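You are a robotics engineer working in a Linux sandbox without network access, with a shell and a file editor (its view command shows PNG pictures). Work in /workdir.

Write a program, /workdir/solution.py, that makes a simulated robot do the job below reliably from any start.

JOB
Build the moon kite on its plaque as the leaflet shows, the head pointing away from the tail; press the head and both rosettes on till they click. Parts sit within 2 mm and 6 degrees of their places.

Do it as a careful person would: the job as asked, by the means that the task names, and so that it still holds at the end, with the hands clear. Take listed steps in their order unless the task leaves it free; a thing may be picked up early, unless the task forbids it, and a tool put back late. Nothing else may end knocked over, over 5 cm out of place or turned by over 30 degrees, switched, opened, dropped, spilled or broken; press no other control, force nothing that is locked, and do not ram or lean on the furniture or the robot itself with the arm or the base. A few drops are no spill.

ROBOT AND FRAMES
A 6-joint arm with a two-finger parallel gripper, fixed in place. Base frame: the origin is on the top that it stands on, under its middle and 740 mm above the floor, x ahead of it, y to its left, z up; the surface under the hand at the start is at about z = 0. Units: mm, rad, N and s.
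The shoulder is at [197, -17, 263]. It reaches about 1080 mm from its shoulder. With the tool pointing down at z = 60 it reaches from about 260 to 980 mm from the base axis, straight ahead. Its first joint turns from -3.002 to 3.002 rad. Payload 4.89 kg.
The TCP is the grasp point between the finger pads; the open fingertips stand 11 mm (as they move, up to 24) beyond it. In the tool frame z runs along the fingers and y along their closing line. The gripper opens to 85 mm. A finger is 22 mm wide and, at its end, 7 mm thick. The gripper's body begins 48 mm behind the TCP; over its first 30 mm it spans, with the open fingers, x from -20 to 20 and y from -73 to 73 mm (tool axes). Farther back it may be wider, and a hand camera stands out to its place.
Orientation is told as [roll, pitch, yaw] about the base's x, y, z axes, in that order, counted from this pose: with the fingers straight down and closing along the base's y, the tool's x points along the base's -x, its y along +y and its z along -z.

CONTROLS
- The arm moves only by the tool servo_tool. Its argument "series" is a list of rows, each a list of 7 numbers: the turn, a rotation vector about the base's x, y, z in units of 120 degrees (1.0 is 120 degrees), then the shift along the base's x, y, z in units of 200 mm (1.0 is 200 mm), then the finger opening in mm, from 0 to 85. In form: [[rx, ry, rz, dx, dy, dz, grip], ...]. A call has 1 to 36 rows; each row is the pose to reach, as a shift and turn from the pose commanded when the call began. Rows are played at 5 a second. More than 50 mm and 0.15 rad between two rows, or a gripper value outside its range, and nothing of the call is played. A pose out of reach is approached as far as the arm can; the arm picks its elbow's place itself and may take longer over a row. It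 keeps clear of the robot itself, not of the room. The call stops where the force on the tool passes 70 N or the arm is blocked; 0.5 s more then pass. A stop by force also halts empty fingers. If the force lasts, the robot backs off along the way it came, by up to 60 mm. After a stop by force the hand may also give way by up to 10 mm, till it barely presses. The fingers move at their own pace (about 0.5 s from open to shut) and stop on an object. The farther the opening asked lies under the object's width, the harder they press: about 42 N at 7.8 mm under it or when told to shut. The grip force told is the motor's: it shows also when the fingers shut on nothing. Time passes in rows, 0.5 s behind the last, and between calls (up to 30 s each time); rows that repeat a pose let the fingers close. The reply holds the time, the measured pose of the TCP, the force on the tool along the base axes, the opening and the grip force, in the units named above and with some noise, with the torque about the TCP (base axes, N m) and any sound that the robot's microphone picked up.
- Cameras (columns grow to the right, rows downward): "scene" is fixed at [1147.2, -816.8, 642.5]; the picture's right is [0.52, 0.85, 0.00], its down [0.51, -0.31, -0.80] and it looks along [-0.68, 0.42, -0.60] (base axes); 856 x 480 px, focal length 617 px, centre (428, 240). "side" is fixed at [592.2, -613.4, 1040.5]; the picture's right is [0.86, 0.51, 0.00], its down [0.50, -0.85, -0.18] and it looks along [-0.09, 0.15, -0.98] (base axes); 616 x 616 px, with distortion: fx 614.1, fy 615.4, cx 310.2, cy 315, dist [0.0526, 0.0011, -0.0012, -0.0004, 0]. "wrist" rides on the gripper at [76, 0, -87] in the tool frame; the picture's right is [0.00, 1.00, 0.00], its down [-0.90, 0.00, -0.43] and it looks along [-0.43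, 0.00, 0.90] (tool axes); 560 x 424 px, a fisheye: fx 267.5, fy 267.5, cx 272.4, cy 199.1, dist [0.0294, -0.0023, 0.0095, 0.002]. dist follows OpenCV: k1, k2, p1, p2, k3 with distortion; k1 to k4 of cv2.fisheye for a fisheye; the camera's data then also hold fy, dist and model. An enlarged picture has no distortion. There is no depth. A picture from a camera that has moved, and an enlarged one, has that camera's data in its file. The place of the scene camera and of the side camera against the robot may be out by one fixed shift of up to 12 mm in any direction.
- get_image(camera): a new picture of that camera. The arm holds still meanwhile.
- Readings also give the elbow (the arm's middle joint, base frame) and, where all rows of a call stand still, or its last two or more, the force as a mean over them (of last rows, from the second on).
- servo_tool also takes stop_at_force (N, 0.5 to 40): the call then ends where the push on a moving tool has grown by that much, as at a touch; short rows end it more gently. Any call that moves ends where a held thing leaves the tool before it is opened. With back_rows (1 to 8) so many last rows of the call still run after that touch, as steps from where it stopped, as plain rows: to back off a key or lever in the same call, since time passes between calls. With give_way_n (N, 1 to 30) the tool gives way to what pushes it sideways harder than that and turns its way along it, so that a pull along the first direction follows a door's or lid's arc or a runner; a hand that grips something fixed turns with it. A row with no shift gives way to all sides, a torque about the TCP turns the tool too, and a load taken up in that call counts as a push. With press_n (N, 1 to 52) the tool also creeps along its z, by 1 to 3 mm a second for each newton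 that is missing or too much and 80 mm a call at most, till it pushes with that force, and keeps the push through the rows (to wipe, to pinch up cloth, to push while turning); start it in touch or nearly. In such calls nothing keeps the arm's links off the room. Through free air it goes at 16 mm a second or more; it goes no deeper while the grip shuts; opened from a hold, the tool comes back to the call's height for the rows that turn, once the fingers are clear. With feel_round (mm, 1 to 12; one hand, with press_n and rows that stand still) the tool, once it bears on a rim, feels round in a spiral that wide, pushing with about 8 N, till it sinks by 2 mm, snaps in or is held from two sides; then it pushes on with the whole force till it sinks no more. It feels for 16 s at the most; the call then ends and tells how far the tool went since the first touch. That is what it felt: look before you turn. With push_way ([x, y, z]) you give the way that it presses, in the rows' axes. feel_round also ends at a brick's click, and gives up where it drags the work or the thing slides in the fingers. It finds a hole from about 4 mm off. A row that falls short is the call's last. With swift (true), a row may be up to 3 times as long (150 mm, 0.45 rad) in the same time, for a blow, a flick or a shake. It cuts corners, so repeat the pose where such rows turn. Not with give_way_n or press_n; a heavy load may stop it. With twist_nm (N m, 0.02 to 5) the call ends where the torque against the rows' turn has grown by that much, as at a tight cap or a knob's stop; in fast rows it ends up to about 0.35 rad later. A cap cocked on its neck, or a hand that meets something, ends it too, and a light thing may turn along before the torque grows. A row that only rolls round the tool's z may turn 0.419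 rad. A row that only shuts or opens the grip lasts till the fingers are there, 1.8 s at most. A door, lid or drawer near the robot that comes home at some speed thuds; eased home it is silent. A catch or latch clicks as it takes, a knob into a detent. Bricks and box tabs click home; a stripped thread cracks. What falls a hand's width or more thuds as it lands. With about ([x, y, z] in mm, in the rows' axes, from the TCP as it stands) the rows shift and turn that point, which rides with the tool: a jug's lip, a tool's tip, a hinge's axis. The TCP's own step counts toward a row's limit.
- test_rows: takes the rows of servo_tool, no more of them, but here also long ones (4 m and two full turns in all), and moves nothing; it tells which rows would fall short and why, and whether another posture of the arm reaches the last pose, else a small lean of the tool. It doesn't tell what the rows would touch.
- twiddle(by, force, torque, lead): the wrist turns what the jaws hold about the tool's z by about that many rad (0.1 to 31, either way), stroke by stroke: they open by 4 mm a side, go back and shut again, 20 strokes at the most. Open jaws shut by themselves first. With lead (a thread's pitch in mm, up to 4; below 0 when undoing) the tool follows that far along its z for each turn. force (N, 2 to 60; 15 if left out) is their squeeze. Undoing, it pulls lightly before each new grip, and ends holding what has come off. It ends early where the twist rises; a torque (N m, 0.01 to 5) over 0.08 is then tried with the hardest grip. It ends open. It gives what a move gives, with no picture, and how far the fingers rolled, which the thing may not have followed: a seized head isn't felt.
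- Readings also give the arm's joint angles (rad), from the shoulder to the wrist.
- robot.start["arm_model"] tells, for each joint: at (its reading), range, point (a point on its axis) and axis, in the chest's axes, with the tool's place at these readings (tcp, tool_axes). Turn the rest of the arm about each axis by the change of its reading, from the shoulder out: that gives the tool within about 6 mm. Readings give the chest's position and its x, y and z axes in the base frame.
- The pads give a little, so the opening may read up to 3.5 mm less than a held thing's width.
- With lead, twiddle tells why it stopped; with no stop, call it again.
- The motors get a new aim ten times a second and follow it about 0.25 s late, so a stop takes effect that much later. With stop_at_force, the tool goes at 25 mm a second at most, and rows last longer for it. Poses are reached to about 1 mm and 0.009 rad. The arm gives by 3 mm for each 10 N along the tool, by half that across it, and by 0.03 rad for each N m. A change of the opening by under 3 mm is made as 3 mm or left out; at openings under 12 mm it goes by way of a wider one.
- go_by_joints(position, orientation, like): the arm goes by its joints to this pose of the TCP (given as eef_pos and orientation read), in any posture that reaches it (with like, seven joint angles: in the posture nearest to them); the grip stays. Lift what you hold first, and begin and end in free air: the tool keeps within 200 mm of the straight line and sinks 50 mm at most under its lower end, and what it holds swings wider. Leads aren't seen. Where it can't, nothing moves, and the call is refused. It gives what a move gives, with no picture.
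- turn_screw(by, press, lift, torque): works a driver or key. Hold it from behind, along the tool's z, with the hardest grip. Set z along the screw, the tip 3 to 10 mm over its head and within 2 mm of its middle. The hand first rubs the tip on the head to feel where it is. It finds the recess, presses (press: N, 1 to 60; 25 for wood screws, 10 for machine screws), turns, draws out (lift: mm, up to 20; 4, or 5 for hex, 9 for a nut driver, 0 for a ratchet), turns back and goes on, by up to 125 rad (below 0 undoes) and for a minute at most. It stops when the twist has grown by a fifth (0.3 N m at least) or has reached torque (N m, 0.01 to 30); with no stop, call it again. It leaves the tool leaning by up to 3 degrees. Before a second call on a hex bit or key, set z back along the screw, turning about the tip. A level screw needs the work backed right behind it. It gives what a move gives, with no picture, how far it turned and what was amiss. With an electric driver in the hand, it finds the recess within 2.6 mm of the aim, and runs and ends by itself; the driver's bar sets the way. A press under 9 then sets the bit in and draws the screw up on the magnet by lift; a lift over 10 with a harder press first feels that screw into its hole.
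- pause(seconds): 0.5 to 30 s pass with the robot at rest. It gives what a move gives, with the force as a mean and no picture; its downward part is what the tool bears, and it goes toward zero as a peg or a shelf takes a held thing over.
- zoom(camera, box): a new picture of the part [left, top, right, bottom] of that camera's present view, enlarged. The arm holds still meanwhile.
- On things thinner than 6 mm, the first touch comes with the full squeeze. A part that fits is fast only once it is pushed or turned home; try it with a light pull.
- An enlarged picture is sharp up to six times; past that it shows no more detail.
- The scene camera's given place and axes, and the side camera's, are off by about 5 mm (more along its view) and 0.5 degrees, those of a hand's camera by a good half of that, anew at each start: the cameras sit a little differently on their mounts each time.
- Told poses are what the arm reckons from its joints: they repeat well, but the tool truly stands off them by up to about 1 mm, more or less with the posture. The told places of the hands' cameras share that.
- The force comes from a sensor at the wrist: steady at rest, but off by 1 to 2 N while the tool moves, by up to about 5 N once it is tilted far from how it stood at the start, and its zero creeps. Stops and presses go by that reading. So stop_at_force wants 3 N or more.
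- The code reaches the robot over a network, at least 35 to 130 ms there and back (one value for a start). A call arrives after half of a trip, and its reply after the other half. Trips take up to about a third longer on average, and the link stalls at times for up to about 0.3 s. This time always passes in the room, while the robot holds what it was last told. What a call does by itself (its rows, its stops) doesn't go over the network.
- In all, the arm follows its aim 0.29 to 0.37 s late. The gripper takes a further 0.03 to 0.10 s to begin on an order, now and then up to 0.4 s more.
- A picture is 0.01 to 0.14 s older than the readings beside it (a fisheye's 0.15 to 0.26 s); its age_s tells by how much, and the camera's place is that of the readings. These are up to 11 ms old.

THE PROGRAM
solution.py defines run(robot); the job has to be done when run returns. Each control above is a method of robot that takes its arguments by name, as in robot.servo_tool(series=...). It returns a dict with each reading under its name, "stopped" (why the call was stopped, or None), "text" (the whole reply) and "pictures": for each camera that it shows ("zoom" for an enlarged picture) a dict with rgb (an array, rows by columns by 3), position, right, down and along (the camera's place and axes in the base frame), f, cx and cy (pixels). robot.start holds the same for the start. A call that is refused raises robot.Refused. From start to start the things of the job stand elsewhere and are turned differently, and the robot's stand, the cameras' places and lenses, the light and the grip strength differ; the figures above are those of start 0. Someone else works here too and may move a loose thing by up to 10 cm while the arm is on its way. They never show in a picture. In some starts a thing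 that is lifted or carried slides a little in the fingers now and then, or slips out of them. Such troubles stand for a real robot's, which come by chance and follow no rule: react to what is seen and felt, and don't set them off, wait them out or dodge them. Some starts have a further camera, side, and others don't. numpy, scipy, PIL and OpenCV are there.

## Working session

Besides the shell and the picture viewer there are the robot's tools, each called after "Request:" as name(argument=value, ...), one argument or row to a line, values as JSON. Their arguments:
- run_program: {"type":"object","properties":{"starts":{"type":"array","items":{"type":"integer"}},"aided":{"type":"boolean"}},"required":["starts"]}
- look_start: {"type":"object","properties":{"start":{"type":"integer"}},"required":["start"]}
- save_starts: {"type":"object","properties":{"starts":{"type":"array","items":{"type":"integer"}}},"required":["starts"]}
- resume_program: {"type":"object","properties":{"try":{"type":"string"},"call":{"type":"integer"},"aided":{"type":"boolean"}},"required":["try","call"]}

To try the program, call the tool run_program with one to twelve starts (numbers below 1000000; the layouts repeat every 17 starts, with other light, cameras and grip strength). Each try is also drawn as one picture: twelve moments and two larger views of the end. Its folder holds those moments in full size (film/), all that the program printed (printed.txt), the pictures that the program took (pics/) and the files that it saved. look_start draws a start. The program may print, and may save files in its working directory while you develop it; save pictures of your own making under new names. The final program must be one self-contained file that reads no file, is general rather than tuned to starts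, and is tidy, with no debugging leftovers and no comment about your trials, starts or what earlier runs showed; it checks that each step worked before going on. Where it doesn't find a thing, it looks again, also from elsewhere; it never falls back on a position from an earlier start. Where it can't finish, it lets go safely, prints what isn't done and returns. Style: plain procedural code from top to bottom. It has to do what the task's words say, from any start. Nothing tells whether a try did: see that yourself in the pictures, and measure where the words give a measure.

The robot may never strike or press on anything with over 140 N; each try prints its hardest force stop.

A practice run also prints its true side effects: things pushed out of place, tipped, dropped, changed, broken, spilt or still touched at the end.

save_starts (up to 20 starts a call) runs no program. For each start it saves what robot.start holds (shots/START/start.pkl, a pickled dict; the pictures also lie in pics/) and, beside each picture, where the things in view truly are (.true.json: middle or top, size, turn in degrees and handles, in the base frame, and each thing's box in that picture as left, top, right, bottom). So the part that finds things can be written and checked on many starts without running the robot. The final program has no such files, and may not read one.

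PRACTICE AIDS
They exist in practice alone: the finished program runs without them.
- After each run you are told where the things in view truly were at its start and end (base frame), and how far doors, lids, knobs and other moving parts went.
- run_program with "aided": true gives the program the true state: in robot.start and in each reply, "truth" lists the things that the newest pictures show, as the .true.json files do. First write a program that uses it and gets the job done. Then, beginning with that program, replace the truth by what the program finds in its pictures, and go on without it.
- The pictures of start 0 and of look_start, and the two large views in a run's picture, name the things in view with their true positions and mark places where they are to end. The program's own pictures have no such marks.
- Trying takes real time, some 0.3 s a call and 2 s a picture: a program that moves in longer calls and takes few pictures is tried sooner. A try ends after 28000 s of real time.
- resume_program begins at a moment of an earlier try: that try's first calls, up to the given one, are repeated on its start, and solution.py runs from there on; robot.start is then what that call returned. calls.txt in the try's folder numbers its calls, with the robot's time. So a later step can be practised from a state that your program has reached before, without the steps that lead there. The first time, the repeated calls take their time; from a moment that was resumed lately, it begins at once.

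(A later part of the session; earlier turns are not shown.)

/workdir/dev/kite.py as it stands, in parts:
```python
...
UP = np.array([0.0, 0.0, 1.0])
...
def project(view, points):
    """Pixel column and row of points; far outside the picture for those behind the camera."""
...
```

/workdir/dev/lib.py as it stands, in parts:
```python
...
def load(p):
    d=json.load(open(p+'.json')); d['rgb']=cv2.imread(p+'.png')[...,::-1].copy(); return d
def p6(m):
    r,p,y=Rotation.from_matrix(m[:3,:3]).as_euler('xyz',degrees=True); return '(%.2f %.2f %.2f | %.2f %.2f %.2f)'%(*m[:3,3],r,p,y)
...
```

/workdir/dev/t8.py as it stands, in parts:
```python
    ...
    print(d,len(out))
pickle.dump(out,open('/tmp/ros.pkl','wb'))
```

```bash
cd /workdir && sed -n 420,800p dev/kite.py
```

```text
    return where, count / max(sought, 100)


def calibrate(job, views):
    """Fits the error of the hand camera's mount and the plaque's pose to views from several sides."""
    spread = np.r_[[3.0] * 3, [0.007] * 3, 20, 20, 0.2]
    job["plaque"] = levelled(job["plaque"], 0)
    for within in (9, 7, 5, 3, 2, 1.2, 0.8, 0.8):
        rows, misses = [], []
        for view in views:
            view["pose"] = view["told"] @ job["mount_error"]
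            points, planes, _ = find_edges(view, "plaque", job["plaque"], within)
            rays = carry(job["plaque"], points) - view["pose"][:3, 3]
            in_camera, in_plaque = planes @ view["pose"][:3, :3], planes @ job["plaque"][:3, :3]
            rows.append(np.c_[-in_camera, -np.cross(rays @ view["pose"][:3, :3], in_camera),
                              in_plaque[:, :2], np.cross(points, in_plaque)[:, 2]])
            misses.append((rays * planes).sum(1))
        strayed = np.r_[untwist(job["mount_error"]), 0, 0, 0]
        step = solve(np.vstack(rows), np.concatenate(misses), strayed, spread, within / 4)
        job["mount_error"] = job["mount_error"] @ twist(step[:6])
        job["plaque"] = job["plaque"] @ pose((step[6], step[7], 0), step[8])
    return all((np.abs(miss) < 0.5).sum() > 120 for miss in misses)


def leaflet_points(x, y, yaw, across, up):
    """Points of the leaning sheet whose foot has its middle at x, y."""
    back = up * np.cos(LEAFLET_LEAN)
    return np.stack(np.broadcast_arrays(x + across * np.cos(yaw) - back * np.sin(yaw),
                                        y + across * np.sin(yaw) + back * np.cos(yaw), up * np.sin(LEAFLET_LEAN)), -1)


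def find_leaflet(views, plaque):
    """The pose of the leaflet's sheet (x across, y up along it), found by its pictures; or None."""
    middles = np.array(LEAFLET_PICTURES, float)
    inner = [(-24, -16), (24, -20), (-22, 20), (26, 14)]
    outer = [(-46, 0), (46, 0), (-10, -40), (10, -42)]
    marks = np.vstack([middles + offset for offset in inner + outer])
    signs = np.repeat([1.0] * len(inner) + [-1.0] * len(outer), len(middles))
    inks = []
    for view in views:
        ink = (np.ptp(view["rgb"], axis=2) > 0.15 * view["rgb"].max(2)) & (view["rgb"].max(2) > 0.2)
        inks.append(ink.astype(np.float32))

    def best_of(places, blur):
        points = leaflet_points(*places.T[:, :, None], *marks.T)
        score = 0
        for view, ink in zip(views, inks):
            pixels = project(view, points)
            score = score + map_coordinates(cv2.GaussianBlur(ink, (0, 0), blur), [pixels[..., 1], pixels[..., 0]], order=1)
        score = score @ signs / (len(views) * len(marks) / 2)
        return score.max(), places[score.argmax()]

    coarse = []
    for yaw in np.radians(np.arange(0, 360, 5)):
        across, away = (grid.ravel() for grid in np.meshgrid(np.arange(-200, 201, 16), np.arange(125, 330, 14)))
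        feet = carry(pose(plaque[:3, 3], yaw), np.c_[across, away, 0 * away])
        coarse.append(best_of(np.c_[feet[:, :2], np.full(len(feet), yaw)], 3.0))
    score, place = max(coarse, key=lambda item: item[0])
    lattice = np.stack(np.meshgrid(*[np.arange(-4, 5)] * 3), -1).reshape(-1, 3)
    for steps in ((4, 4, 0.02), (1.5, 1.5, 0.006)):
        score, place = best_of(place + lattice * steps, 2.5)
    return pose((place[0], place[1], 0), place[2], roll=LEAFLET_LEAN) if score > 0.12 else None


# ---------------------------------------------------------------- the arm

def fingertip(opening):
    """How far the fingertips stand beyond the TCP."""
    return float(np.interp(opening, [0, 16, 28, 40, 55, 70, 85], [24.0, 24.4, 23.9, 22.6, 20.2, 16.4, 11.2]))


def heading(hand):
    """The first joint's angle for this pose of the hand."""
    x, y, _ = carry(hand, HAND_LENGTH * UP) - FIRST_AXIS
    return np.arctan2(y, x) - np.arcsin(min(WRIST_OFFSET / np.hypot(x, y), 1.0))


def arm_balls(hand):
    """Centres and radii of balls that fill the arm at this pose, and how far it is from its limits."""
    turn = heading(hand)
    ahead, left = np.array([np.cos(turn), np.sin(turn), 0]), np.array([-np.sin(turn), np.cos(turn), 0])
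    wrist = carry(hand, HAND_LENGTH * UP)
    knuckle = wrist - WRIST_LINK * unit(np.cross(left, hand[:3, 2]))
    out, up = (knuckle - FIRST_AXIS) @ ahead, knuckle[2] - FIRST_AXIS[2]
    span = np.hypot(out, up)
    slack = min(span - 150, UPPER_ARM + FOREARM - 8 - span, 200 * (3.0 - abs(wrap(turn - yaw_of(hand)))))
    bend = np.arccos(np.clip((UPPER_ARM ** 2 + span ** 2 - FOREARM ** 2) / (2 * UPPER_ARM * span), -1, 1))
    rise = np.arctan2(up, out) + bend
    elbow = FIRST_AXIS + UPPER_ARM * (np.cos(rise) * ahead + np.sin(rise) * UP)
    around = np.radians(np.arange(0, 360, 20))[:, None]
    links = [(FIRST_AXIS + 190 * left + 54 * (np.cos(around) * ahead + np.sin(around) * UP), 15),
             (np.linspace(FIRST_AXIS, elbow, 18) + 138 * left, 56),
             (FIRST_AXIS + np.outer([100, 120, 140], left), 70),
             (np.linspace(elbow, knuckle - WRIST_OFFSET * left, 12), 50),
             (np.linspace(knuckle - (WRIST_OFFSET + 20) * left, knuckle, 6), 50),
             (np.linspace(knuckle + 0.2 * (knuckle - wrist), wrist, 6), 50),
             (np.linspace(carry(hand, 90 * UP), carry(hand, (HAND_LENGTH + 20) * UP), 7), 48),
             (carry(hand, [(0, 0, 0), (0, 30, 10), (0, -30, 10), (0, 50, 55), (0, -50, 55)]), 28),
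             (carry(hand, [(-78, 0, 100)]), 32)]
    return np.vstack([centres for centres, _ in links]), np.concatenate([[r] * len(c) for c, r in links]), slack


def clearance(job, hand):
    """How far the arm at this pose is from the leaflet and from its own limits."""
    centres, radii, slack = arm_balls(hand)
    if job["leaflet"] is None:
        return slack
    local = carry(np.linalg.inv(job["leaflet"]), centres)
    nearest = np.clip(local, [-LEAFLET_SIZE[0] / 2, 0, 0], [LEAFLET_SIZE[0] / 2, LEAFLET_SIZE[1], 0])
    return min(slack, (np.linalg.norm(local - nearest, axis=1) - radii).min())


def path(start, goal, hold, stride):
    """Poses along which what the hand holds goes straight, turning the way that the last joint allows."""
    hold = np.eye(4) if hold is None else hold
    first, last = (np.r_[frame[:3, 3], tilt_of(frame), yaw_of(frame)] for frame in (start @ hold, goal @ hold))
    turn = np.diff([heading(hand) + wrap(yaw_of(hand) - heading(hand)) for hand in (start, goal)])[0]
    change = last - first
    change[6] = turn + wrap(change[6] - turn)
    rows = int(np.ceil(max(np.linalg.norm(change[:3]) / stride, np.linalg.norm(change[3:]) / 0.12, 1)))
    strides = np.r_[0.5, np.ones(rows - 1), 0.5] if rows > 2 else np.ones(rows)
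    way = first + np.outer(np.cumsum(strides) / strides.sum(), change)
    return [twist(values[:6]) @ pose(yaw=values[6]) @ np.linalg.inv(hold) for values in way]


def route_clearance(job, stations, hold):
    hands = [hand for start, goal in zip(stations, stations[1:]) for hand in path(start, goal, hold, 40)]
    return min(clearance(job, hand) for hand in hands)


def measured(reply):
    roll, pitch, yaw = reply["orientation"]
    return pose(reply["eef_pos"], yaw, pitch, roll)


def play(job, poses, **options):
    """Plays poses as one call, and keeps track of the commanded pose and of what was heard."""
    origin, rows = job["hand"], []
    for hand in poses:
        turn = Rotation.from_matrix(hand[:3, :3] @ origin[:3, :3].T).as_rotvec()
        rows.append([float(value) for value in (*turn / np.radians(120), *(hand - origin)[:3, 3] / 200, job["opening"])])
    reply = job["reply"] = job["robot"].servo_tool(series=rows, **options)
    job["clicked"] |= any(sound in str(reply.get("heard")) for sound in ("snap", "click"))
    job["hand"] = poses[-1]
    astray = untwist(between(poses[-1], measured(reply)))
    free = np.linalg.norm(reply["ft_force"]) < 3
    if reply["stopped"] or (free and np.linalg.norm(astray[:3]) > 4):
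        job["hand"], job["readings"] = measured(reply), 1
    elif free and len(poses) > 2 and np.allclose(poses[-1], poses[-3]):
        job["readings"] += 1
        job["hand"] = poses[-1] @ twist(astray / job["readings"])
    return reply


def move(job, goal, stride=45.0, settle=0, **options):
    """Moves straight to goal, easing in and out. False if the arm was stopped on its way."""
    poses = path(job["hand"], goal, job["hold"], stride) + [goal] * settle
    while poses:
        count = 36 if len(poses) <= 22 + settle else 20
        if play(job, poses[:count], **options)["stopped"]:
            return False
        poses = poses[count:]
    return True


def set_fingers(job, opening):
    job["opening"] = float(np.clip(opening, 0, 85))
    return play(job, [job["hand"]] * 3)["grip_width"]


def at_height(hand, z):
    return raised(hand, z - hand[2, 3])


def travel(job, goal, settle=2):
    """Takes the hand to goal: straight if that is clear, or else by way of the plaque or over the leaflet."""
    start, low = job["hand"], CARRY_Z + 30
    first, last = (at_height(hand, max(hand[2, 3], low)) for hand in (start, goal))
    routes = [[first, last]]
    if job["plaque"] is not None:
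        routes.append([first] + [over_plaque(job, max(low, hand[2, 3]), yaw_of(hand)) for hand in (first, last)] + [last])
    routes.append([first] + [at_height(hand, max(hand[2, 3], SURVEY_Z)) for hand in (first, last)] + [last])
    enough = min(15, clearance(job, first) - 1, clearance(job, last) - 1)
    route = max(routes, key=lambda stations: min(enough, route_clearance(job, stations, job["hold"])))
    for station in route:
        if not any(np.allclose(station, other, atol=0.01) for other in (job["hand"], goal)) and not move(job, station):
            return False
    return move(job, goal, settle=settle)


def over_plaque(job, z, yaw=None):
    """The upright hand over the plaque's middle, turned as little as the joints allow."""
    hand = pose((*job["plaque"][:2, 3], z))
    turn = np.clip(wrap((yaw_of(job["hand"]) if yaw is None else yaw) - heading(hand)), -2.8, 2.8)
    return hand @ pose(yaw=heading(hand) + turn)


# ---------------------------------------------------------------- looking round

def survey(job, centre):
    """Looks all round from high over centre, and through the fixed cameras."""
    views = []
    for turn in sorted((-1.3, 0.7, 2.5), key=lambda turn: turn * np.sign(wrap(heading(job["hand"]) - yaw_of(job["hand"])))):
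        hand = pose((centre[0], centre[1], SURVEY_Z))
        travel(job, hand @ pose(yaw=heading(hand) + turn))
        views.append(take(job, "wrist"))
    job["survey"] = views + [take(job, camera) for camera in job["fixed_cameras"]]
    job["emptied"] = {}


def lookouts():
    """Places from which the hand camera sees all that the arm can reach."""
    return [FIRST_AXIS[:2] + 560 * np.array([np.cos(turn), np.sin(turn)]) for turn in (-0.6, -1.2, 0.0, 0.7)]


def find_plaque(job):
    """Finds the plaque, calibrates the hand camera on it, and finds the leaflet."""
    move(job, at_height(job["hand"], max(SURVEY_Z, job["hand"][2, 3])))
    views = [take(job, camera) for camera in job["fixed_cameras"]]
    for lookout in lookouts() + [None]:
        found = [hit for view in views for hit in spot(view, "plaque", 0, FIRST_AXIS, 1000) if hit[0] > 0.4]
        if found:
            job["plaque"] = max(found, key=lambda hit: hit[0])[1]
            survey(job, job["plaque"][:2, 3])
            high = look_at(job, "plaque", job["plaque"], 80)
            score, guess = match(high, "plaque", job["plaque"][:2, 3], 0, 130)
            if score > 0.45:
                job["plaque"] = fit(high, "plaque", guess, ON_TABLE, 6)[0]
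                job["leaflet"] = find_leaflet(job["survey"][:3], job["plaque"])
                views = [high]
                for turn in (1.0, -1.0):
                    yaw = heading(job["hand"]) + turn * np.sign(wrap(yaw_of(high["hand"]) - heading(job["hand"])))
                    travel(job, over_plaque(job, 150, yaw))
                    views.append(look_at(job, "plaque", job["plaque"], 10))
                if calibrate(job, views):
                    for view in job["survey"][:3]:
                        view["pose"] = view["told"] @ job["mount_error"]
                    job["leaflet"] = find_leaflet(job["survey"][:3], job["plaque"])
                    return
                job["mount_error"] = np.eye(4)
        if lookout is not None:
            survey(job, lookout)
            views = job["survey"]
    raise Trouble("the plaque was not found")


def track_plaque(job):
    """Measures the plaque from where the hand is, also if it has been moved. False if it is not seen."""
    view, guess = take(job, "wrist"), levelled(job["plaque"], 0)
    for reach in (3, 9):
        where = fit(view, "plaque", guess, ON_TABLE, reach)[0]
        facing = np.abs(find_edges(view, "plaque", where, 0.6)[1] @ where[:3, :3])
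        lengthways = facing[:, 0] > facing[:, 1]
        if min(lengthways.sum(), (~lengthways).sum()) >= 15:
            job["plaque"] = where
            return True
        guess = match(view, "plaque", guess[:2, 3], 0, 130, yaw_of(guess) + np.radians(np.arange(-40, 41, 2)))[1]
    return False


def locate_plaque(job):
    """Measures the plaque from well above it."""
    for z in (170, 260):
        travel(job, over_plaque(job, z), settle=3)
        if track_plaque(job):
            return
    raise Trouble("the plaque was lost from sight")


def is_taken(job, view, name, where):
    """Whether a match shows a picture on the leaflet or a part that is already on the kite."""
    eye, point = view["pose"][:3, 3], where[:3, 3]
    if job["leaflet"] is not None:
        near, far = carry(np.linalg.inv(job["leaflet"]), [eye, point])
        across, up, _ = near + (far - near) * near[2] / (near[2] - far[2])
        if near[2] * far[2] < 0 and abs(across) < LEAFLET_SIZE[0] / 2 and 0 < up < LEAFLET_SIZE[1]:
            return True
    for other, seat in job["done"]:
        placed = carry(job["plaque"], seat)
        if other == name and np.linalg.norm(np.cross(placed - eye, unit(point - eye))) < 15:
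            return True
    return False


def sightings(job, name):
    """Where the last survey shows this part, the best match first."""
    z = 24.0 if THINGS[name]["height"] < 10 else 14.0
    found = [(score - 0.2 * (index > 2), where) for index, view in enumerate(job["survey"])
             for score, where in spot(view, name, z, job["plaque"][:2, 3], 650)
             if score > 0.35 and not is_taken(job, view, name, where)]
    places = []
    for _, where in sorted(found, key=lambda hit: -hit[0]):
        if all(np.linalg.norm(where[:2, 3] - other[:2, 3]) > 30 for other in places + job["emptied"].get(name, [])):
            places.append(where)
    return places


def measure_part(job, view, name, near, half):
    """The pose of a loose part within half of near, in a view from close by; None if it is not there."""
    height = THINGS[name]["height"]
    best = (None, 0.45)
    for z in (near[2, 3], height, height + 18, height + 30, height + 42):
        for score, guess in spot(view, name, z, near[:2, 3], half + np.abs(THINGS[name]["outline"]).max()):
            if score > 0.3 and not is_taken(job, view, name, guess):
                level = ANY_WAY * [1, 1, 1, 0.2, 0.2, 1] if name == "rosette" else ANY_WAY
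                where, share = fit(view, name, guess, level, 6 if height < 10 else 3)
                share -= np.linalg.norm(where[:2, 3] - near[:2, 3]) / 1000
                best = max(best, (where, share), key=lambda item: item[1])
        if best[1] > 0.6:
            break
    return best[0]


# ---------------------------------------------------------------- picking up

def room_for_fingers(view, name, where):
    """A function that gives the distance of points from anything but the part and what it lies on."""
    thing, step, half = THINGS[name], 1.0, 60
    grid = plan_grid(where[:2, 3], half, where[2, 3] - thing["height"] / 2, step)
    pixels = project(view, grid)
    colours = cv2.GaussianBlur(colours_at(view, pixels), (0, 0), 1.0)
    on_board = where[2, 3] > thing["height"] + 12
    clutter = ~painted(colours, "walnut" if on_board else "grey") & (np.ptp(colours, axis=2) > 0.06)
    corners = np.vstack([np.c_[thing["outline"] * 1.15, np.full(len(thing["outline"]), z)] for z in (1, -thing["height"])])
    own = np.zeros(view["rgb"].shape[:2], np.float32)
    cv2.fillConvexPoly(own, cv2.convexHull(project(view, carry(where, corners)).astype(np.int32)), 1.0)
    clutter &= cv2.remap(own, pixels.astype(np.float32), None, cv2.INTER_NEAREST) == 0
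    clutter = cv2.morphologyEx(clutter.astype(np.uint8), cv2.MORPH_OPEN, np.ones((3, 3), np.uint8))
    distance = cv2.distanceTransform(1 - clutter, cv2.DIST_L2, 5) * step

    def room(points):
        cells = (points[:, :2] - where[:2, 3]) / step + half
        return map_coordinates(distance, cells.T[::-1], order=1, mode="nearest")
    return room


def grip_pose(name, where, grip, lean):
    """The hand's pose, in the part's frame, for a grip with this lean about the closing line."""
    x, y, turn, width = grip
    height, corner = THINGS[name]["height"], 10 * abs(np.sin(lean))
    depth = 11.0 if height > 10 else 6.5 + corner
    depth = min(depth, where[2, 3] - 0.8)
    return pose((x, y, 0), turn, lean) @ pose((0, 0, fingertip(width) - (depth - corner) / np.cos(lean)))


def seat_pose(job, name, seat, part):
    """Where the part is to end; a part that fits either way round is turned as little as may be."""
    goal = job["plaque"] @ pose(seat, np.pi / 2 if name == "waist" else 0.0)
    turn = wrap(yaw_of(part) - yaw_of(goal))
    if name == "rosette":
        return goal @ pose(yaw=turn)
    return goal @ pose(yaw=np.pi) if name == "waist" and abs(turn) > np.pi / 2 else goal


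def carry_route(job, name, part, place):
    """Poses that take a part over a place, high enough to pass the pegs; wide turns are made over the plaque."""
    z = CARRY_Z + THINGS[name]["height"]
    stations = [at_height(part, max(z, part[2, 3])), at_height(place, z)]
    if abs(wrap(yaw_of(place) - yaw_of(part))) > 0.5:
        stations[1:1] = [pose((*job["plaque"][:2, 3], z), yaw_of(each)) for each in (part, place)]
    return stations


def plan_grip(job, name, seat, where, room=None):
    """The grip and lean that keep the arm in reach and clear of things, from here to the kite; or None."""
    height = THINGS[name]["height"]
    leans = np.radians([0, -8, 8, -15, 15] + ([-22, 22, -30, 30] if height > 10 else []))
    plans = []
    for grip in THINGS[name]["grips"]:
        for lean in leans:
            hand = where @ grip_pose(name, where, grip, lean)
            cost = 40 * abs(lean) + 2 * abs(wrap(yaw_of(hand) - heading(hand) - 0.3)) + 12 * (name == "head" and grip[3] > 30)
            if room is not None:
                x, y = np.meshgrid(np.linspace(-11, 11, 7), grip[3] / 2 + np.array([1, 6, 11, 15]))
                tips = np.c_[np.tile(x.ravel(), 2), np.r_[y.ravel(), -y.ravel()], np.full(2 * x.size, -fingertip(grip[3]))]
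                gaps = room(carry(hand, tips))
                cost += 2 * max(0, 8 - gaps.min()) + 100 * (gaps < 1).mean()
            plans.append((cost, grip, lean, hand))
    place = seat_pose(job, name, seat, where)
    best = (np.inf, None)
    for cost, grip, lean, hand in sorted(plans, key=lambda plan: plan[0]):
```

```bash
cd /workdir && sed -n 800,1100p dev/kite.py; cat dev/debug.py; cat dev/lib.py; cat dev/mk.sh; cat dev/sheet.py
```

```text
    for cost, grip, lean, hand in sorted(plans, key=lambda plan: plan[0]):
        gap = min(clearance(job, hand), clearance(job, raised(hand, 70))) if cost < best[0] else -1
        if gap > 5 and cost + 2 * max(0, 18 - gap) < best[0]:
            hold = between(hand, where)
            stations = [each @ np.linalg.inv(hold) for each in carry_route(job, name, where, place) + [place]]
            gap = min(gap, route_clearance(job, stations, hold))
            if gap > 5:
                best = min(best, (cost + 2 * max(0, 18 - gap), (grip, lean)), key=lambda item: item[0])
    return best[1]


def examine(job, name, seat, where):
    """Looks for the part near where, from ever closer. Gives its pose and the grip for it, or None."""
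    height = THINGS[name]["height"]
    small, room = height > 10, None
    for close in (False, True, True, True, True):
        plan = plan_grip(job, name, seat, where, room)
        if plan is None:
            return None
        hand = where @ grip_pose(name, where, *plan)
        job["opening"] = plan[0][3] + (10 if small else 14) if close else 85.0
        turn = abs(wrap(yaw_of(hand) - yaw_of(job["hand"])))
        if not close or np.linalg.norm((hand - job["hand"])[:2, 3]) > 25 or turn > 0.3:
            travel(job, raised(hand, max(32 if close else 70, CARRY_Z + 30 - hand[2, 3])))
        if close:
            move(job, raised(hand, 32), settle=3)
        view = look_at(job, name, where, 12 if close else 45)
        seen = measure_part(job, view, name, where, 40)
        if seen is None or np.linalg.norm((seen - where)[:2, 3]) > 20:
            view = take(job, "wrist")
            seen = measure_part(job, view, name, where, 140)
            if seen is None:
                return None
        if name == "rosette":
            seen = seen @ pose(yaw=yaw_of(where) - yaw_of(seen))
        elif name == "waist" and abs(wrap(yaw_of(seen) - yaw_of(where))) > np.pi / 2:
            seen = seen @ pose(yaw=np.pi)
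        if seen[2, 2] > np.cos(0.04):
            seen = levelled(seen, seen[2, 3])
        shift, where = untwist(between(where, seen)), seen
        if close and np.linalg.norm(shift[:3]) < 6 and np.linalg.norm(shift[3:]) < 0.15:
            return where, plan
        if small:
            room = room_for_fingers(view, name, where)
    return None


def grasp(job, name, where, plan):
    """Grips the part and lifts it. False if the fingers missed it."""
    width = plan[0][3]
    hand = where @ grip_pose(name, where, *plan)
    move(job, hand @ pose((0, 0, 16)))
    if not move(job, hand, stride=4, stop_at_force=5):
        if job["hand"][2, 3] - hand[2, 3] > 3:
            move(job, raised(job["hand"], 50))
            return False
        move(job, raised(job["hand"], fingertip(width) - fingertip(job["opening"]) + 0.5))
    if abs(set_fingers(job, width - 12) - width) > 4:
        set_fingers(job, width + 10)
        move(job, raised(job["hand"], 50))
        return False
    job["hold"] = between(measured(job["reply"]), where)
    move(job, raised(job["hand"], max(CARRY_Z + THINGS[name]["height"] - where[2, 3], 25)), stride=15)
    return True


def fetch(job, name, seat, hints):
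    """Finds the part, first at the hinted places, and lifts it. Gives where it lay."""
    for centre in [None, job["plaque"][:2, 3]] + lookouts():
        if centre is not None:
            survey(job, centre)
        for where in hints + sightings(job, name)[:3]:
            for _ in range(3):
                found = examine(job, name, seat, where)
                if found is None:
                    break
                where, plan = found
                if grasp(job, name, where, plan):
                    job["emptied"].setdefault(name, []).append(where)
                    return where
        hints = []
    raise Trouble(f"the {name} was not found, or could not be gripped")


# ---------------------------------------------------------------- putting on

def holding(job):
    return job["reply"]["grip_width"] > job["opening"] + 2.5


def push(job):
    return job["reply"]["ft_force"][2]


def held(job):
    return job["hand"] @ job["hold"]


def hand_for(job, part):
    """The hand's pose that brings the held part to this pose."""
    return part @ np.linalg.inv(job["hold"])


def see_in_hand(job, name):
    """Measures the held part, which may have slid. False if it is not seen."""
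    view, hold = look_at(job, name, held(job), 8), job["hold"]
    where, share = fit(view, name, view["hand"] @ hold, ANY_WAY, 3)
    for tilt in (0, 0.15, -0.15, 0.3, -0.3):
        if share > 0.5:
            break
        guess = view["hand"] @ pose(hold[:3, 3], pitch=tilt) @ pose(-hold[:3, 3]) @ hold
        yaws = yaw_of(guess) + np.radians([0] if name == "rosette" else np.arange(-30, 31, 2))
        level = match(view, name, guess[:2, 3], guess[2, 3], 20, yaws)[1]
        guess = level @ between(levelled(guess, guess[2, 3]), guess)
        where, share = max((where, share), fit(view, name, guess, ANY_WAY, 6), key=lambda item: item[1])
    if share > 0.35:
        job["hold"] = between(view["hand"], where)
    return share > 0.35


def off_seat(job, name, seat, part=None):
    """The shift and turn of a part, or of the held one, from its place."""
    part = measured(job["reply"]) @ job["hold"] if part is None else part
    return untwist(between(seat_pose(job, name, seat, part), part))


def carry_to(job, name, place):
    """Carries the held part over a place. False if it slipped out."""
    for station in carry_route(job, name, held(job), place):
        if holding(job) and not np.allclose(station, held(job), atol=0.02):
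            move(job, hand_for(job, station), stride=25)
    return holding(job)


def line_up(job, name, seat):
    """Brings the held part just over its pegs. False if that failed."""
    hover = (49.0 if name in ("bow", "head") else 55.0) + THINGS[name]["height"] - seat[2]
    located = False
    for _ in range(6):
        error = off_seat(job, name, seat)
        if np.linalg.norm(error[:2]) > 8 or abs(error[5]) > 0.1:
            if not carry_to(job, name, seat_pose(job, name, seat, held(job))):
                return False
        move(job, hand_for(job, raised(seat_pose(job, name, seat, held(job)), hover)), stride=10, settle=3)
        if not holding(job):
            return False
        if not track_plaque(job) and not located:
            locate_plaque(job)
            located = True
            continue
        if not see_in_hand(job, name):
            return False
        error = off_seat(job, name, seat)
        if np.linalg.norm(error[:2]) < 2 and np.linalg.norm(error[3:]) < 0.04:
            return True
    return False


def let_go(job):
    job["hold"] = None
    set_fingers(job, job["reply"]["grip_width"] + 12)
    move(job, raised(job["hand"], 30), stride=15)


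def set_down(job, name, place):
    """Lays the held part down where it was taken from."""
    if carry_to(job, name, place):
        move(job, hand_for(job, place), stride=5, stop_at_force=4)
    let_go(job)


def press(job, limit, floor):
    """Pushes down ever harder till a click, the force's limit or the hand's lowest height; then eases off."""
    for _ in range(14):
        if job["clicked"] or push(job) > limit - 2 or job["reply"]["eef_pos"][2] < floor:
            break
        if not move(job, raised(job["hand"], -np.clip(0.3 * (limit - push(job)), 0.8, 2.5)), stride=1.3, settle=2):
            break
    move(job, at_height(job["hand"], job["reply"]["eef_pos"][2]), stride=4, settle=1)


def put_on(job, name, seat):
    """Lets the held part down on its pegs and lets go; one that clicks is pressed. False if that failed."""
    clicks = THINGS[name]["height"] > 10
    for nudge in [(0, 0), (0, 0), (0.8, 0), (-0.8, 0), (0, 0.8), (0, -0.8)]:
        if not line_up(job, name, seat):
            return False
        goal = pose((*nudge, 0)) @ hand_for(job, seat_pose(job, name, seat, held(job)))
        start = at_height(goal, job["hand"][2, 3])
        move(job, start, settle=1)
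        job["clicked"] = False
        move(job, raised(goal, -0.5), stride=2.5, settle=2, stop_at_force=8)
        if not holding(job) or not see_in_hand(job, name):
            return False
        error = off_seat(job, name, seat)
        if np.linalg.norm(error[:2]) < 2 and np.linalg.norm(error[3:]) < 0.1:
            if name == "head" and abs(error[5]) > 0.02 and not job["clicked"]:
                move(job, hand_for(job, held(job) @ pose(yaw=-error[5])), settle=2)
            if clicks:
                press(job, 28, job["reply"]["eef_pos"][2] - error[2] - 1.5)
                if not job["clicked"] and see_in_hand(job, name):
                    error = off_seat(job, name, seat)
            if job["clicked"] or error[2] < (7 if clicks else 4.5):
                let_go(job)
                return True
        move(job, start, stride=5)
    return False


def inspect(job, name, seat):
    """Looks at the part's place from above. Gives the pose of the part there, or None."""
    job["opening"] = 85.0
    for again in (False, True):
        before = job["plaque"]
        travel(job, pose(carry(before, seat) + 75 * UP, yaw_of(over_plaque(job, 0))), settle=3)
        if not track_plaque(job) and not again:
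            locate_plaque(job)
        elif np.linalg.norm((job["plaque"] - before)[:3, 3]) < 15:
            break
    place = seat_pose(job, name, seat, job["plaque"])
    where, share = fit(look_at(job, name, place, 10), name, place, ANY_WAY, 4)
    return where if share > 0.35 else None


def in_place(job, name, seat, where, high=1.5):
    if where is None:
        return False
    error = off_seat(job, name, seat, where)
    return np.linalg.norm(error[:2]) < 1.6 and error[2] < high and np.linalg.norm(error[3:]) < 0.08


def press_home(job, seat):
    """Presses on the part with the tips of the shut fingers."""
    hand = pose(carry(job["plaque"], seat) + fingertip(0) * UP, yaw_of(job["hand"]))
    job["opening"] = 0.0
    move(job, raised(hand, 16), settle=4)
    move(job, hand, stride=3, stop_at_force=8)
    press(job, 56, hand[2, 3] - 3)
    move(job, raised(job["hand"], 25), stride=15)


def do_step(job, name, seat):
    """Fetches a part and puts it on, anew if it is dropped or does not sit right."""
    hints = []
    for _ in range(TRIES):
        lay = fetch(job, name, seat, hints)
        if put_on(job, name, seat):
            where = inspect(job, name, seat)
            if THINGS[name]["height"] > 10 and not job["clicked"] and in_place(job, name, seat, where, 8):
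                press_home(job, seat)
                where = inspect(job, name, seat)
            if in_place(job, name, seat, where):
                return
            hints = [seat_pose(job, name, seat, job["plaque"]) if where is None else where]
        elif holding(job):
            set_down(job, name, lay)
            hints = [lay]
        else:
            hints = [levelled(held(job), min(held(job)[2, 3], 30))]
            job["hold"] = None
    raise Trouble(f"the {name} did not go on")


def run(robot):
    hand = measured(robot.start)
    job = {"robot": robot, "reply": robot.start, "hand": hand, "readings": 5, "opening": 85.0, "hold": None,
           "mount": between(hand, camera_pose(robot.start["pictures"]["wrist"])), "mount_error": np.eye(4),
           "fixed_cameras": [camera for camera in robot.start["pictures"] if camera != "wrist"], "white": {},
           "plaque": None, "leaflet": None, "survey": [], "done": [], "emptied": {}, "clicked": False}
    try:
        find_plaque(job)
        for name, seat in STEPS:
            do_step(job, name, seat)
            job["done"].append((name, seat))
        print("The kite is built.")
    except (Trouble, robot.Refused) as trouble:
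        print("Not done:", trouble)
    if job["plaque"] is not None:
        travel(job, over_plaque(job, 200))


# ======== development instrumentation ========
import pickle as _pk, time as _tm, traceback as _tb
np.set_printoptions(suppress=True, precision=2, linewidth=200)
_LOG=open('log.txt','w'); _N=[0,0]
def _log(*a): print(*a,file=_LOG,flush=True)
def _p6(m): 
    r,p,y=Rotation.from_matrix(m[:3,:3]).as_euler('xyz',degrees=True); return '(%.2f %.2f %.2f | %.2f %.2f %.2f)'%(*m[:3,3],r,p,y)
_fit=fit
def fit(view,name,guess,spread,reach=4.0):
    w,s=_fit(view,name,guess,spread,reach); _N[0]+=1
    _log('  fit#%d'%_N[0],name,_p6(w),'share %.2f'%s,'d',untwist(between(guess,w))*[1,1,1,57.3,57.3,57.3],'f%.0f'%view['f'])
    im=np.clip(view['rgb'][...,::-1]*170,0,255).astype(np.uint8).copy()
    for l in THINGS[name]['edges']:
        for p in project(view,carry(w,l['points'])): cv2.circle(im,tuple(int(a*16) for a in p),10,(0,0,255),-1,cv2.LINE_AA,4)
    for p in project(view,carry(w,find_edges(view,name,w,.4)[0])): cv2.circle(im,tuple(int(a*16) for a in p),14,(0,255,0),-1,cv2.LINE_AA,4)
    cv2.putText(im,'%d %s %.2f'%(_N[0],name,s),(5,20),0,.6,(255,255,0),2)
    cv2.imwrite('fit%03d.jpg'%_N[0],im)
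    return w,s
def _trace(n,show=lambda r:r):
    f=globals()[n]
    def g(*a,**k):
        _log('>',n,*[x for x in a if isinstance(x,(str,tuple))]); t=_tm.process_time(); r=f(*a,**k)
        def sh(x): return _p6(x) if isinstance(x,np.ndarray) and x.shape==(4,4) else [sh(y) for y in x] if isinstance(x,(list,tuple)) else '..' if isinstance(x,dict) else round(float(x),2) if isinstance(x,float) else x
        _log('<',n,sh(r),'cpu %.1f'%(_tm.process_time()-t)); return r
    globals()[n]=g
for _n in ('find_leaflet','calibrate','sightings','examine','grasp','fetch','track_plaque','off_seat','see_in_hand','press','line_up','put_on','inspect','survey','press_home','rescue','check_kite','turn_over','set_down'):
    if _n in globals(): _trace(_n)
class _Rob:
    def __init__(s,r): s._r=r; s.start=r.start; s.Refused=r.Refused
    def __getattr__(s,n):
        f=getattr(s._r,n)
        def g(**k):
            r=f(**k); _N[1]+=1
            if 'eef_pos' in r:
                extra=[l for l in r['text'].split('\n') if not l.startswith(('time_s','eef_pos','orientation','ft_force','torque','grip_','joint','elbow','chest','mean force','stopped in'))]
                _log('  c%d'%_N[1],n,len(k.get('series',[])),{a:b for a,b in k.items() if a!='series'} or '','t%.0f'%r['time_s'],r['eef_pos'],r['orientation'],'F',r['ft_force'],'STOP '+str(r['stopped'])[:70] if r['stopped'] else '','g',r['grip_width'],r['grip_force'],' | '.join(e[:150] for e in extra))
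            else: _log('  c%d'%_N[1],n,k)
            return r
        return g
_run=run
_cal=calibrate
def calibrate(job,views):
    r=_cal(job,views); _log('mount error',untwist(job['mount_error'])*[1,1,1,57.3,57.3,57.3],'plaque',_p6(job['plaque'])); return r
def run(robot):
    _run(_Rob(robot))
    _LOG.flush(); L=open('log.txt').read()
    print('n: fetch %d, put_on False %d, descents %d, survey %d, press_home %d, snaps %d, stops %d, leant %d'%(L.count('> fetch'),L.count('< put_on False'),L.count("'stop_at_force': 8"),L.count('> survey'),L.count('> press_home'),L.count('snap'),L.count('STOP'),L.count('leant')), set(l.split('heard:')[1] for l in L.split('\n') if 'heard:' in l))
import sys,pickle,json,re,glob,os; sys.path.insert(0,'dev')
from kite import *
np.set_printoptions(suppress=True,precision=2,linewidth=200)
def load(p):
    d=json.load(open(p+'.json')); d['rgb']=cv2.imread(p+'.png')[...,::-1].copy(); return d
def p6(m):
    r,p,y=Rotation.from_matrix(m[:3,:3]).as_euler('xyz',degrees=True); return '(%.2f %.2f %.2f | %.2f %.2f %.2f)'%(*m[:3,3],r,p,y)
def P6(s):
    v=[float(x) for x in s.replace('|',' ').strip('()').split()]; return pose(v[:3],*np.radians(v[3:][::-1]))
class Run:
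    def __init__(s,d):
        s.d=d; s.L=open(d+'/log.txt').read().split('\n')
        m=[l for l in s.L if l.startswith('mount')][-1]; v=np.array([float(x) for x in re.search(r'\[(.*)\]',m)[1].split()])/[1,1,1,57.3,57.3,57.3]
        s.plaque=P6(m.split('plaque ')[1])
        pics=sorted(p[:-5] for p in glob.glob(d+'/pics/*.json') if not os.path.basename(p).startswith('000'))
        calls=[int(re.match(r'\s+c(\d+)',l)[1]) for l in s.L if re.match(r'\s+c\d+ (zoom|get_image)',l)]
        pics.sort(key=lambda p:int(os.path.basename(p).split('_')[0]))
        assert len(pics)==len(calls),(len(pics),len(calls))
        s.pic=dict(zip(calls,pics))
        first=[p for p in pics if p.endswith('wrist')][0]
        s.job=dict(white={'wrist':table_colour(load(first)['rgb'])},mount_error=twist(v),done=[],leaflet=None,plaque=s.plaque)
        st=pickle.load(open('shots/%d/start.pkl'%(int(d.split('start')[1])%17),'rb')); s.job['mount']=between(measured(st),camera_pose(st['pictures']['wrist']))
        s.fits=[]; c=None; ctx=''
        for l in s.L:
            m=re.match(r'\s+c(\d+) (zoom|get_image)',l)
            if m: c=int(m[1])
            m=re.match(r'> (see_in_hand|examine|inspect)',l)
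            if m: ctx=m[1]
            m=re.match(r'\s+fit#(\d+) (\w+) (\(.*?\)) share ([\d.]+)',l)
            if m: s.fits.append(dict(n=int(m[1]),name=m[2],pose=P6(m[3]),share=float(m[4]),call=c,ctx=ctx))
    def view(s,c):
        p=s.pic[c]; s.job['reply']={'eef_pos':(camera_pose(load(p))@np.linalg.inv(s.job['mount']))[:3,3]}; return make_view(s.job,load(p),'scene' if p.endswith('scene') else 'side' if p.endswith('side') else 'wrist')
#!/bin/bash
cd /workdir; cat dev/kite.py > solution.py
for f in "$@"; do cat dev/$f.py >> solution.py; done
python3 -m py_compile solution.py && rm -rf __pycache__
import sys,cv2,numpy as np
d=sys.argv[1]; ns=sys.argv[2:]
ims=[]
for n in ns:
    im=cv2.imread(f'{d}/fit{int(n):03d}.jpg' if n.isdigit() else f'{d}/{n}')
    k=560/max(im.shape[:2]); im=cv2.resize(im,None,fx=k,fy=k,interpolation=cv2.INTER_AREA) if abs(k-1)>1e-6 else im
    c=np.zeros((560,560,3),np.uint8); c[:im.shape[0],:im.shape[1]]=im; ims.append(c)
w=2 if len(ims)<=4 else 3
w=min(w,len(ims))
while len(ims)%w: ims.append(np.zeros((560,560,3),np.uint8))
cv2.imwrite('v/sheet.png',np.vstack([np.hstack(ims[i:i+w]) for i in range(0,len(ims),w)]))
```

```bash
cd /workdir && cat > dev/t9.py <<'EOF'
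from lib import *
R=pickle.load(open('/tmp/ros.pkl','rb'))
print(len(R))
tiles=[]
for i,(run,f,v) in enumerate(R):
    print(i,run,f['n'],f['ctx'],p6(f['pose']),f['share'],'f%.0f'%v['f'],v['rgb'].shape)
    v=dict(v,rgb=v['rgb'].astype(np.float32))
    c=project(v,f['pose'][:3,3]-5*UP); d=np.linalg.norm(v['pose'][:3,3]-f['pose'][:3,3]); r=int(22*v['f']/d)
    im=np.clip(v['rgb'][...,::-1]*170,0,255).astype(np.uint8)
    M=np.array([[100/r,0,100-c[0]*100/r],[0,100/r,100-c[1]*100/r]])
    t=cv2.warpAffine(im,M,(200,200)); cv2.putText(t,str(i),(3,15),0,.5,(255,255,0),1); tiles.append(t)
while len(tiles)%8: tiles.append(tiles[0]*0)
rows=[np.hstack(tiles[i:i+8]) for i in range(0,len(tiles),8)]
cv2.imwrite('v/a.png',np.vstack(rows[:6])); cv2.imwrite('v/b.png',np.vstack(rows[6:]))
EOF
python3 dev/t9.py
```

```text
92
0 runs/007_start0 23 examine (648.47 -528.85 13.66 | -0.25 0.28 0.00) 0.92 f883 (560, 560, 3)
1 runs/007_start0 24 examine (648.16 -528.78 14.07 | -0.43 -0.04 0.00) 0.91 f1796 (560, 560, 3)
2 runs/007_start0 26 see_in_hand (552.84 -438.21 68.43 | -0.53 -0.14 0.00) 0.64 f1718 (560, 560, 3)
3 runs/007_start0 27 see_in_hand (552.26 -439.33 57.26 | 0.21 -0.01 0.00) 0.62 f1718 (560, 560, 3)
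4 runs/007_start0 29 inspect (551.75 -439.22 56.10 | -0.64 0.22 6.20) 0.82 f2089 (560, 560, 3)
5 runs/007_start0 30 examine (712.56 -382.33 13.67 | 0.26 -0.12 0.00) 0.86 f883 (560, 560, 3)
6 runs/007_start0 31 examine (712.53 -381.98 13.96 | -0.17 -0.22 0.00) 0.9 f1796 (560, 560, 3)
7 runs/007_start0 33 see_in_hand (541.18 -341.29 68.50 | -0.14 -0.52 0.08) 0.62 f1718 (560, 560, 3)
8 runs/007_start0 34 see_in_hand (542.12 -341.98 57.19 | 0.07 -0.05 0.06) 0.55 f1718 (560, 560, 3)
9 runs/007_start0 36 inspect (543.20 -341.65 53.33 | 1.25 -1.25 6.31) 0.74 f2089 (560, 560, 3)
10 runs/007_start1 23 examine (806.93 -474.16 13.66 | -0.12 0.45 0.00) 0.97 f865 (560, 560, 3)
11 runs/007_start1 24 examine (806.63 -473.88 13.63 | -0.27 0.04 0.00) 0.95 f1814 (560, 560, 3)
12 runs/007_start1 26 see_in_hand (554.41 -293.05 69.28 | -0.44 -0.09 -0.03) 0.64 f1756 (560, 560, 3)
13 runs/007_start1 27 see_in_hand (554.19 -293.56 56.70 | -0.24 -0.10 -0.02) 0.65 f1736 (560, 560, 3)
14 runs/007_start1 29 inspect (554.23 -293.21 55.33 | -1.03 0.18 -3.13) 0.8 f2089 (560, 560, 3)
15 runs/007_start1 30 examine (936.62 -207.42 13.57 | -0.11 0.20 0.00) 0.99 f865 (560, 560, 3)
16 runs/007_start1 31 examine (936.50 -207.22 13.20 | -0.37 -0.22 0.00) 0.96 f1777 (560, 560, 3)
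17 runs/007_start1 33 see_in_hand (559.95 -194.67 68.41 | -0.09 -0.44 -0.08) 0.59 f1764 (560, 560, 3)
18 runs/007_start1 34 see_in_hand (559.40 -195.76 56.58 | -0.02 -0.19 -0.06) 0.6 f1761 (560, 560, 3)
19 runs/007_start1 36 inspect (559.38 -195.63 54.99 | -0.03 -0.95 -3.11) 0.72 f2089 (560, 560, 3)
20 runs/007_start2 23 examine (771.86 -285.53 13.81 | 0.12 0.28 0.00) 0.96 f846 (560, 560, 3)
21 runs/007_start2 24 examine (771.79 -285.81 13.95 | 0.02 -0.02 -0.00) 0.94 f1706 (560, 560, 3)
22 runs/007_start2 26 see_in_hand (526.78 -441.63 68.99 | -0.22 -0.25 0.01) 0.59 f1634 (560, 560, 3)
23 runs/007_start2 27 see_in_hand (526.46 -443.66 57.11 | -0.12 -0.06 0.01) 0.68 f1634 (560, 560, 3)
24 runs/007_start2 29 inspect (526.26 -443.15 55.87 | -0.58 0.14 -2.37) 0.78 f2089 (560, 560, 3)
25 runs/007_start2 30 examine (877.19 -285.95 13.81 | 0.33 0.18 -0.00) 0.97 f846 (560, 560, 3)
26 runs/007_start2 31 examine (876.77 -286.03 13.95 | 0.14 -0.04 -0.00) 0.97 f1706 (560, 560, 3)
27 runs/007_start2 33 see_in_hand (530.68 -345.15 68.31 | -0.25 -0.30 0.02) 0.59 f1614 (560, 560, 3)
28 runs/007_start2 34 see_in_hand (530.82 -345.31 57.12 | 0.23 -0.13 0.00) 0.56 f1634 (560, 560, 3)
29 runs/007_start2 36 inspect (530.55 -344.96 55.71 | 0.00 -0.44 -2.37) 0.69 f2089 (560, 560, 3)
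30 runs/007_start3 23 examine (774.72 -493.43 13.17 | 0.18 0.27 0.00) 0.92 f851 (560, 560, 3)
31 runs/007_start3 24 examine (774.72 -493.61 13.43 | -0.14 -0.11 0.00) 0.92 f1774 (560, 560, 3)
32 runs/007_start3 26 see_in_hand (557.82 -241.89 69.07 | -0.17 -0.15 -0.02) 0.68 f1716 (560, 560, 3)
33 runs/007_start3 27 see_in_hand (557.61 -242.79 57.13 | -0.12 -0.24 0.02) 0.62 f1718 (560, 560, 3)
34 runs/007_start3 29 inspect (557.28 -242.61 56.17 | -0.13 -0.11 -179.09) 0.91 f2089 (560, 560, 3)
35 runs/007_start3 30 examine (747.50 -118.03 12.56 | 0.76 -0.39 0.00) 0.92 f918 (560, 560, 3)
36 runs/007_start3 31 examine (747.32 -117.82 13.76 | 0.18 0.13 -0.00) 0.81 f1806 (560, 560, 3)
37 runs/007_start3 39 see_in_hand (559.15 -341.32 56.43 | -0.11 -0.09 0.00) 0.48 f1731 (560, 560, 3)
38 runs/007_start3 46 inspect (558.98 -341.42 54.41 | 1.27 0.61 -179.13) 0.71 f2089 (560, 560, 3)
39 runs/009_start0 23 examine (648.38 -528.54 13.45 | -0.27 0.30 0.00) 0.92 f883 (560, 560, 3)
40 runs/009_start0 24 examine (648.16 -528.61 13.77 | -0.33 -0.04 0.00) 0.92 f1772 (560, 560, 3)
41 runs/009_start0 26 see_in_hand (553.04 -438.82 68.94 | -0.35 -0.25 0.01) 0.71 f1738 (560, 560, 3)
42 runs/009_start0 27 see_in_hand (551.85 -439.09 57.20 | 0.49 -0.21 0.02) 0.68 f1736 (560, 560, 3)
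43 runs/009_start0 29 inspect (551.69 -439.16 56.06 | -0.49 0.22 6.01) 0.83 f2089 (560, 560, 3)
44 runs/009_start0 30 examine (712.45 -382.17 13.38 | 0.11 0.03 0.00) 0.9 f883 (560, 560, 3)
45 runs/009_start0 31 examine (712.34 -382.28 13.88 | -0.03 -0.25 0.00) 0.87 f1772 (560, 560, 3)
46 runs/009_start0 33 see_in_hand (541.60 -341.22 69.09 | -0.06 -0.51 0.04) 0.68 f1741 (560, 560, 3)
47 runs/009_start0 34 see_in_hand (541.71 -341.97 56.68 | 0.16 -0.49 0.05) 0.64 f1718 (560, 560, 3)
48 runs/009_start0 36 inspect (542.22 -341.86 54.68 | -0.14 -0.84 6.02) 0.7 f2089 (560, 560, 3)
49 runs/009_start3 23 examine (774.70 -493.69 12.98 | 0.26 0.20 0.00) 0.93 f851 (560, 560, 3)
50 runs/009_start3 24 examine (774.54 -493.53 13.38 | -0.13 -0.06 -0.00) 0.94 f1754 (560, 560, 3)
51 runs/009_start3 26 see_in_hand (558.28 -242.65 68.28 | -0.07 -0.19 0.01) 0.71 f1716 (560, 560, 3)
52 runs/009_start3 27 see_in_hand (557.81 -243.26 56.89 | 0.00 -0.16 0.01) 0.62 f1718 (560, 560, 3)
53 runs/009_start3 29 inspect (557.78 -242.81 55.99 | -0.24 0.04 -179.54) 0.9 f2089 (560, 560, 3)
54 runs/009_start3 30 examine (747.03 -117.78 12.23 | 0.86 -0.43 0.00) 0.91 f923 (560, 560, 3)
55 runs/009_start3 31 examine (747.24 -117.60 13.49 | 0.35 0.13 -0.00) 0.87 f1820 (560, 560, 3)
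56 runs/009_start3 33 see_in_hand (558.88 -342.15 67.66 | -0.73 -0.27 -0.01) 0.6 f1728 (560, 560, 3)
57 runs/009_start3 34 see_in_hand (558.97 -341.51 55.87 | -0.54 -0.48 -0.02) 0.64 f1728 (560, 560, 3)
58 runs/009_start3 36 inspect (559.16 -341.66 54.26 | 1.22 0.57 -179.60) 0.71 f2089 (560, 560, 3)
59 runs/009_start4 23 examine (650.97 -365.95 13.65 | 0.22 0.03 0.00) 0.95 f876 (560, 560, 3)
60 runs/009_start4 24 examine (650.84 -366.37 13.64 | -0.05 -0.17 0.00) 0.94 f1741 (560, 560, 3)
61 runs/009_start4 26 see_in_hand (482.99 -413.53 68.95 | -0.12 -0.25 0.03) 0.67 f1682 (560, 560, 3)
62 runs/009_start4 27 see_in_hand (482.93 -415.07 56.74 | -0.36 -0.25 0.02) 0.7 f1685 (560, 560, 3)
63 runs/009_start4 29 inspect (482.49 -414.90 55.70 | -0.65 0.01 -0.89) 0.78 f2089 (560, 560, 3)
64 runs/009_start4 30 examine (700.76 -520.30 13.78 | -0.02 0.22 0.00) 0.96 f876 (560, 560, 3)
65 runs/009_start4 31 examine (700.56 -520.24 13.63 | -0.19 -0.06 -0.00) 0.94 f1741 (560, 560, 3)
66 runs/009_start4 33 see_in_hand (484.21 -316.37 68.56 | -0.18 -0.30 0.05) 0.61 f1664 (560, 560, 3)
67 runs/009_start4 34 see_in_hand (483.90 -317.20 57.07 | 0.05 -0.11 0.06) 0.69 f1682 (560, 560, 3)
68 runs/009_start4 36 inspect (483.64 -316.68 55.63 | -0.26 -0.17 -0.83) 0.73 f2089 (560, 560, 3)
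69 runs/009_start5 33 examine (664.81 -229.34 12.84 | 0.14 0.04 0.00) 0.79 f886 (560, 560, 3)
70 runs/009_start5 34 examine (664.92 -229.27 13.20 | -0.10 -0.04 0.00) 0.88 f1766 (560, 560, 3)
71 runs/009_start5 36 see_in_hand (493.05 -238.61 69.04 | 0.24 -0.46 -0.38) 0.68 f1711 (560, 560, 3)
72 runs/009_start5 37 see_in_hand (493.12 -239.63 56.33 | -0.22 -0.44 -0.39) 0.53 f1692 (560, 560, 3)
73 runs/009_start5 39 inspect (492.67 -238.98 55.89 | -0.54 0.15 -175.17) 0.78 f2089 (560, 560, 3)
74 runs/009_start5 40 examine (668.21 -314.66 13.04 | 0.56 -0.10 -0.00) 0.78 f886 (560, 560, 3)
75 runs/009_start5 41 examine (668.35 -314.68 11.81 | 0.01 -2.10 -0.00) 0.72 f1837 (560, 560, 3)
76 runs/009_start5 43 see_in_hand (501.05 -336.40 68.73 | -0.22 -0.67 0.04) 0.59 f1748 (560, 560, 3)
77 runs/009_start5 44 see_in_hand (503.16 -336.96 51.94 | -0.39 -9.66 0.01) 0.73 f1769 (560, 560, 3)
78 runs/009_start5 46 see_in_hand (503.26 -337.36 72.35 | 0.40 8.34 0.01) 0.61 f1804 (560, 560, 3)
79 runs/009_start5 48 see_in_hand (500.46 -337.31 71.07 | 0.30 3.71 0.45) 0.59 f1764 (560, 560, 3)
80 runs/009_start5 50 see_in_hand (500.86 -337.17 69.25 | -0.23 0.73 0.37) 0.58 f1721 (560, 560, 3)
81 runs/009_start5 51 see_in_hand (503.80 -337.00 50.69 | -1.67 -13.16 0.44) 0.59 f1721 (560, 560, 3)
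82 runs/009_start5 53 see_in_hand (501.15 -337.38 72.26 | 0.99 8.72 0.24) 0.63 f1761 (560, 560, 3)
83 runs/009_start5 55 see_in_hand (500.70 -337.04 70.26 | 0.68 2.92 0.16) 0.59 f1741 (560, 560, 3)
84 runs/009_start5 57 see_in_hand (501.68 -337.27 67.56 | -0.75 -2.20 0.14) 0.62 f1721 (560, 560, 3)
85 runs/009_start5 59 see_in_hand (500.61 -337.03 70.18 | 0.40 2.46 0.17) 0.59 f1741 (560, 560, 3)
86 runs/009_start5 61 see_in_hand (501.19 -337.33 69.04 | -0.48 0.66 0.15) 0.59 f1721 (560, 560, 3)
87 runs/009_start5 62 see_in_hand (504.29 -337.02 50.34 | -2.31 -11.76 0.40) 0.52 f1721 (560, 560, 3)
88 runs/009_start5 64 see_in_hand (500.81 -337.11 71.83 | 1.49 8.28 0.22) 0.62 f1766 (560, 560, 3)
89 runs/009_start5 66 see_in_hand (501.17 -337.23 68.63 | 1.03 0.84 0.09) 0.62 f1721 (560, 560, 3)
90 runs/009_start5 67 see_in_hand (501.35 -336.89 59.25 | -3.09 -4.49 0.21) 0.62 f1721 (560, 560, 3)
91 runs/009_start5 68 see_in_hand (501.25 -337.04 59.94 | -1.91 -3.55 0.21) 0.6 f1764 (560, 560, 3)
```

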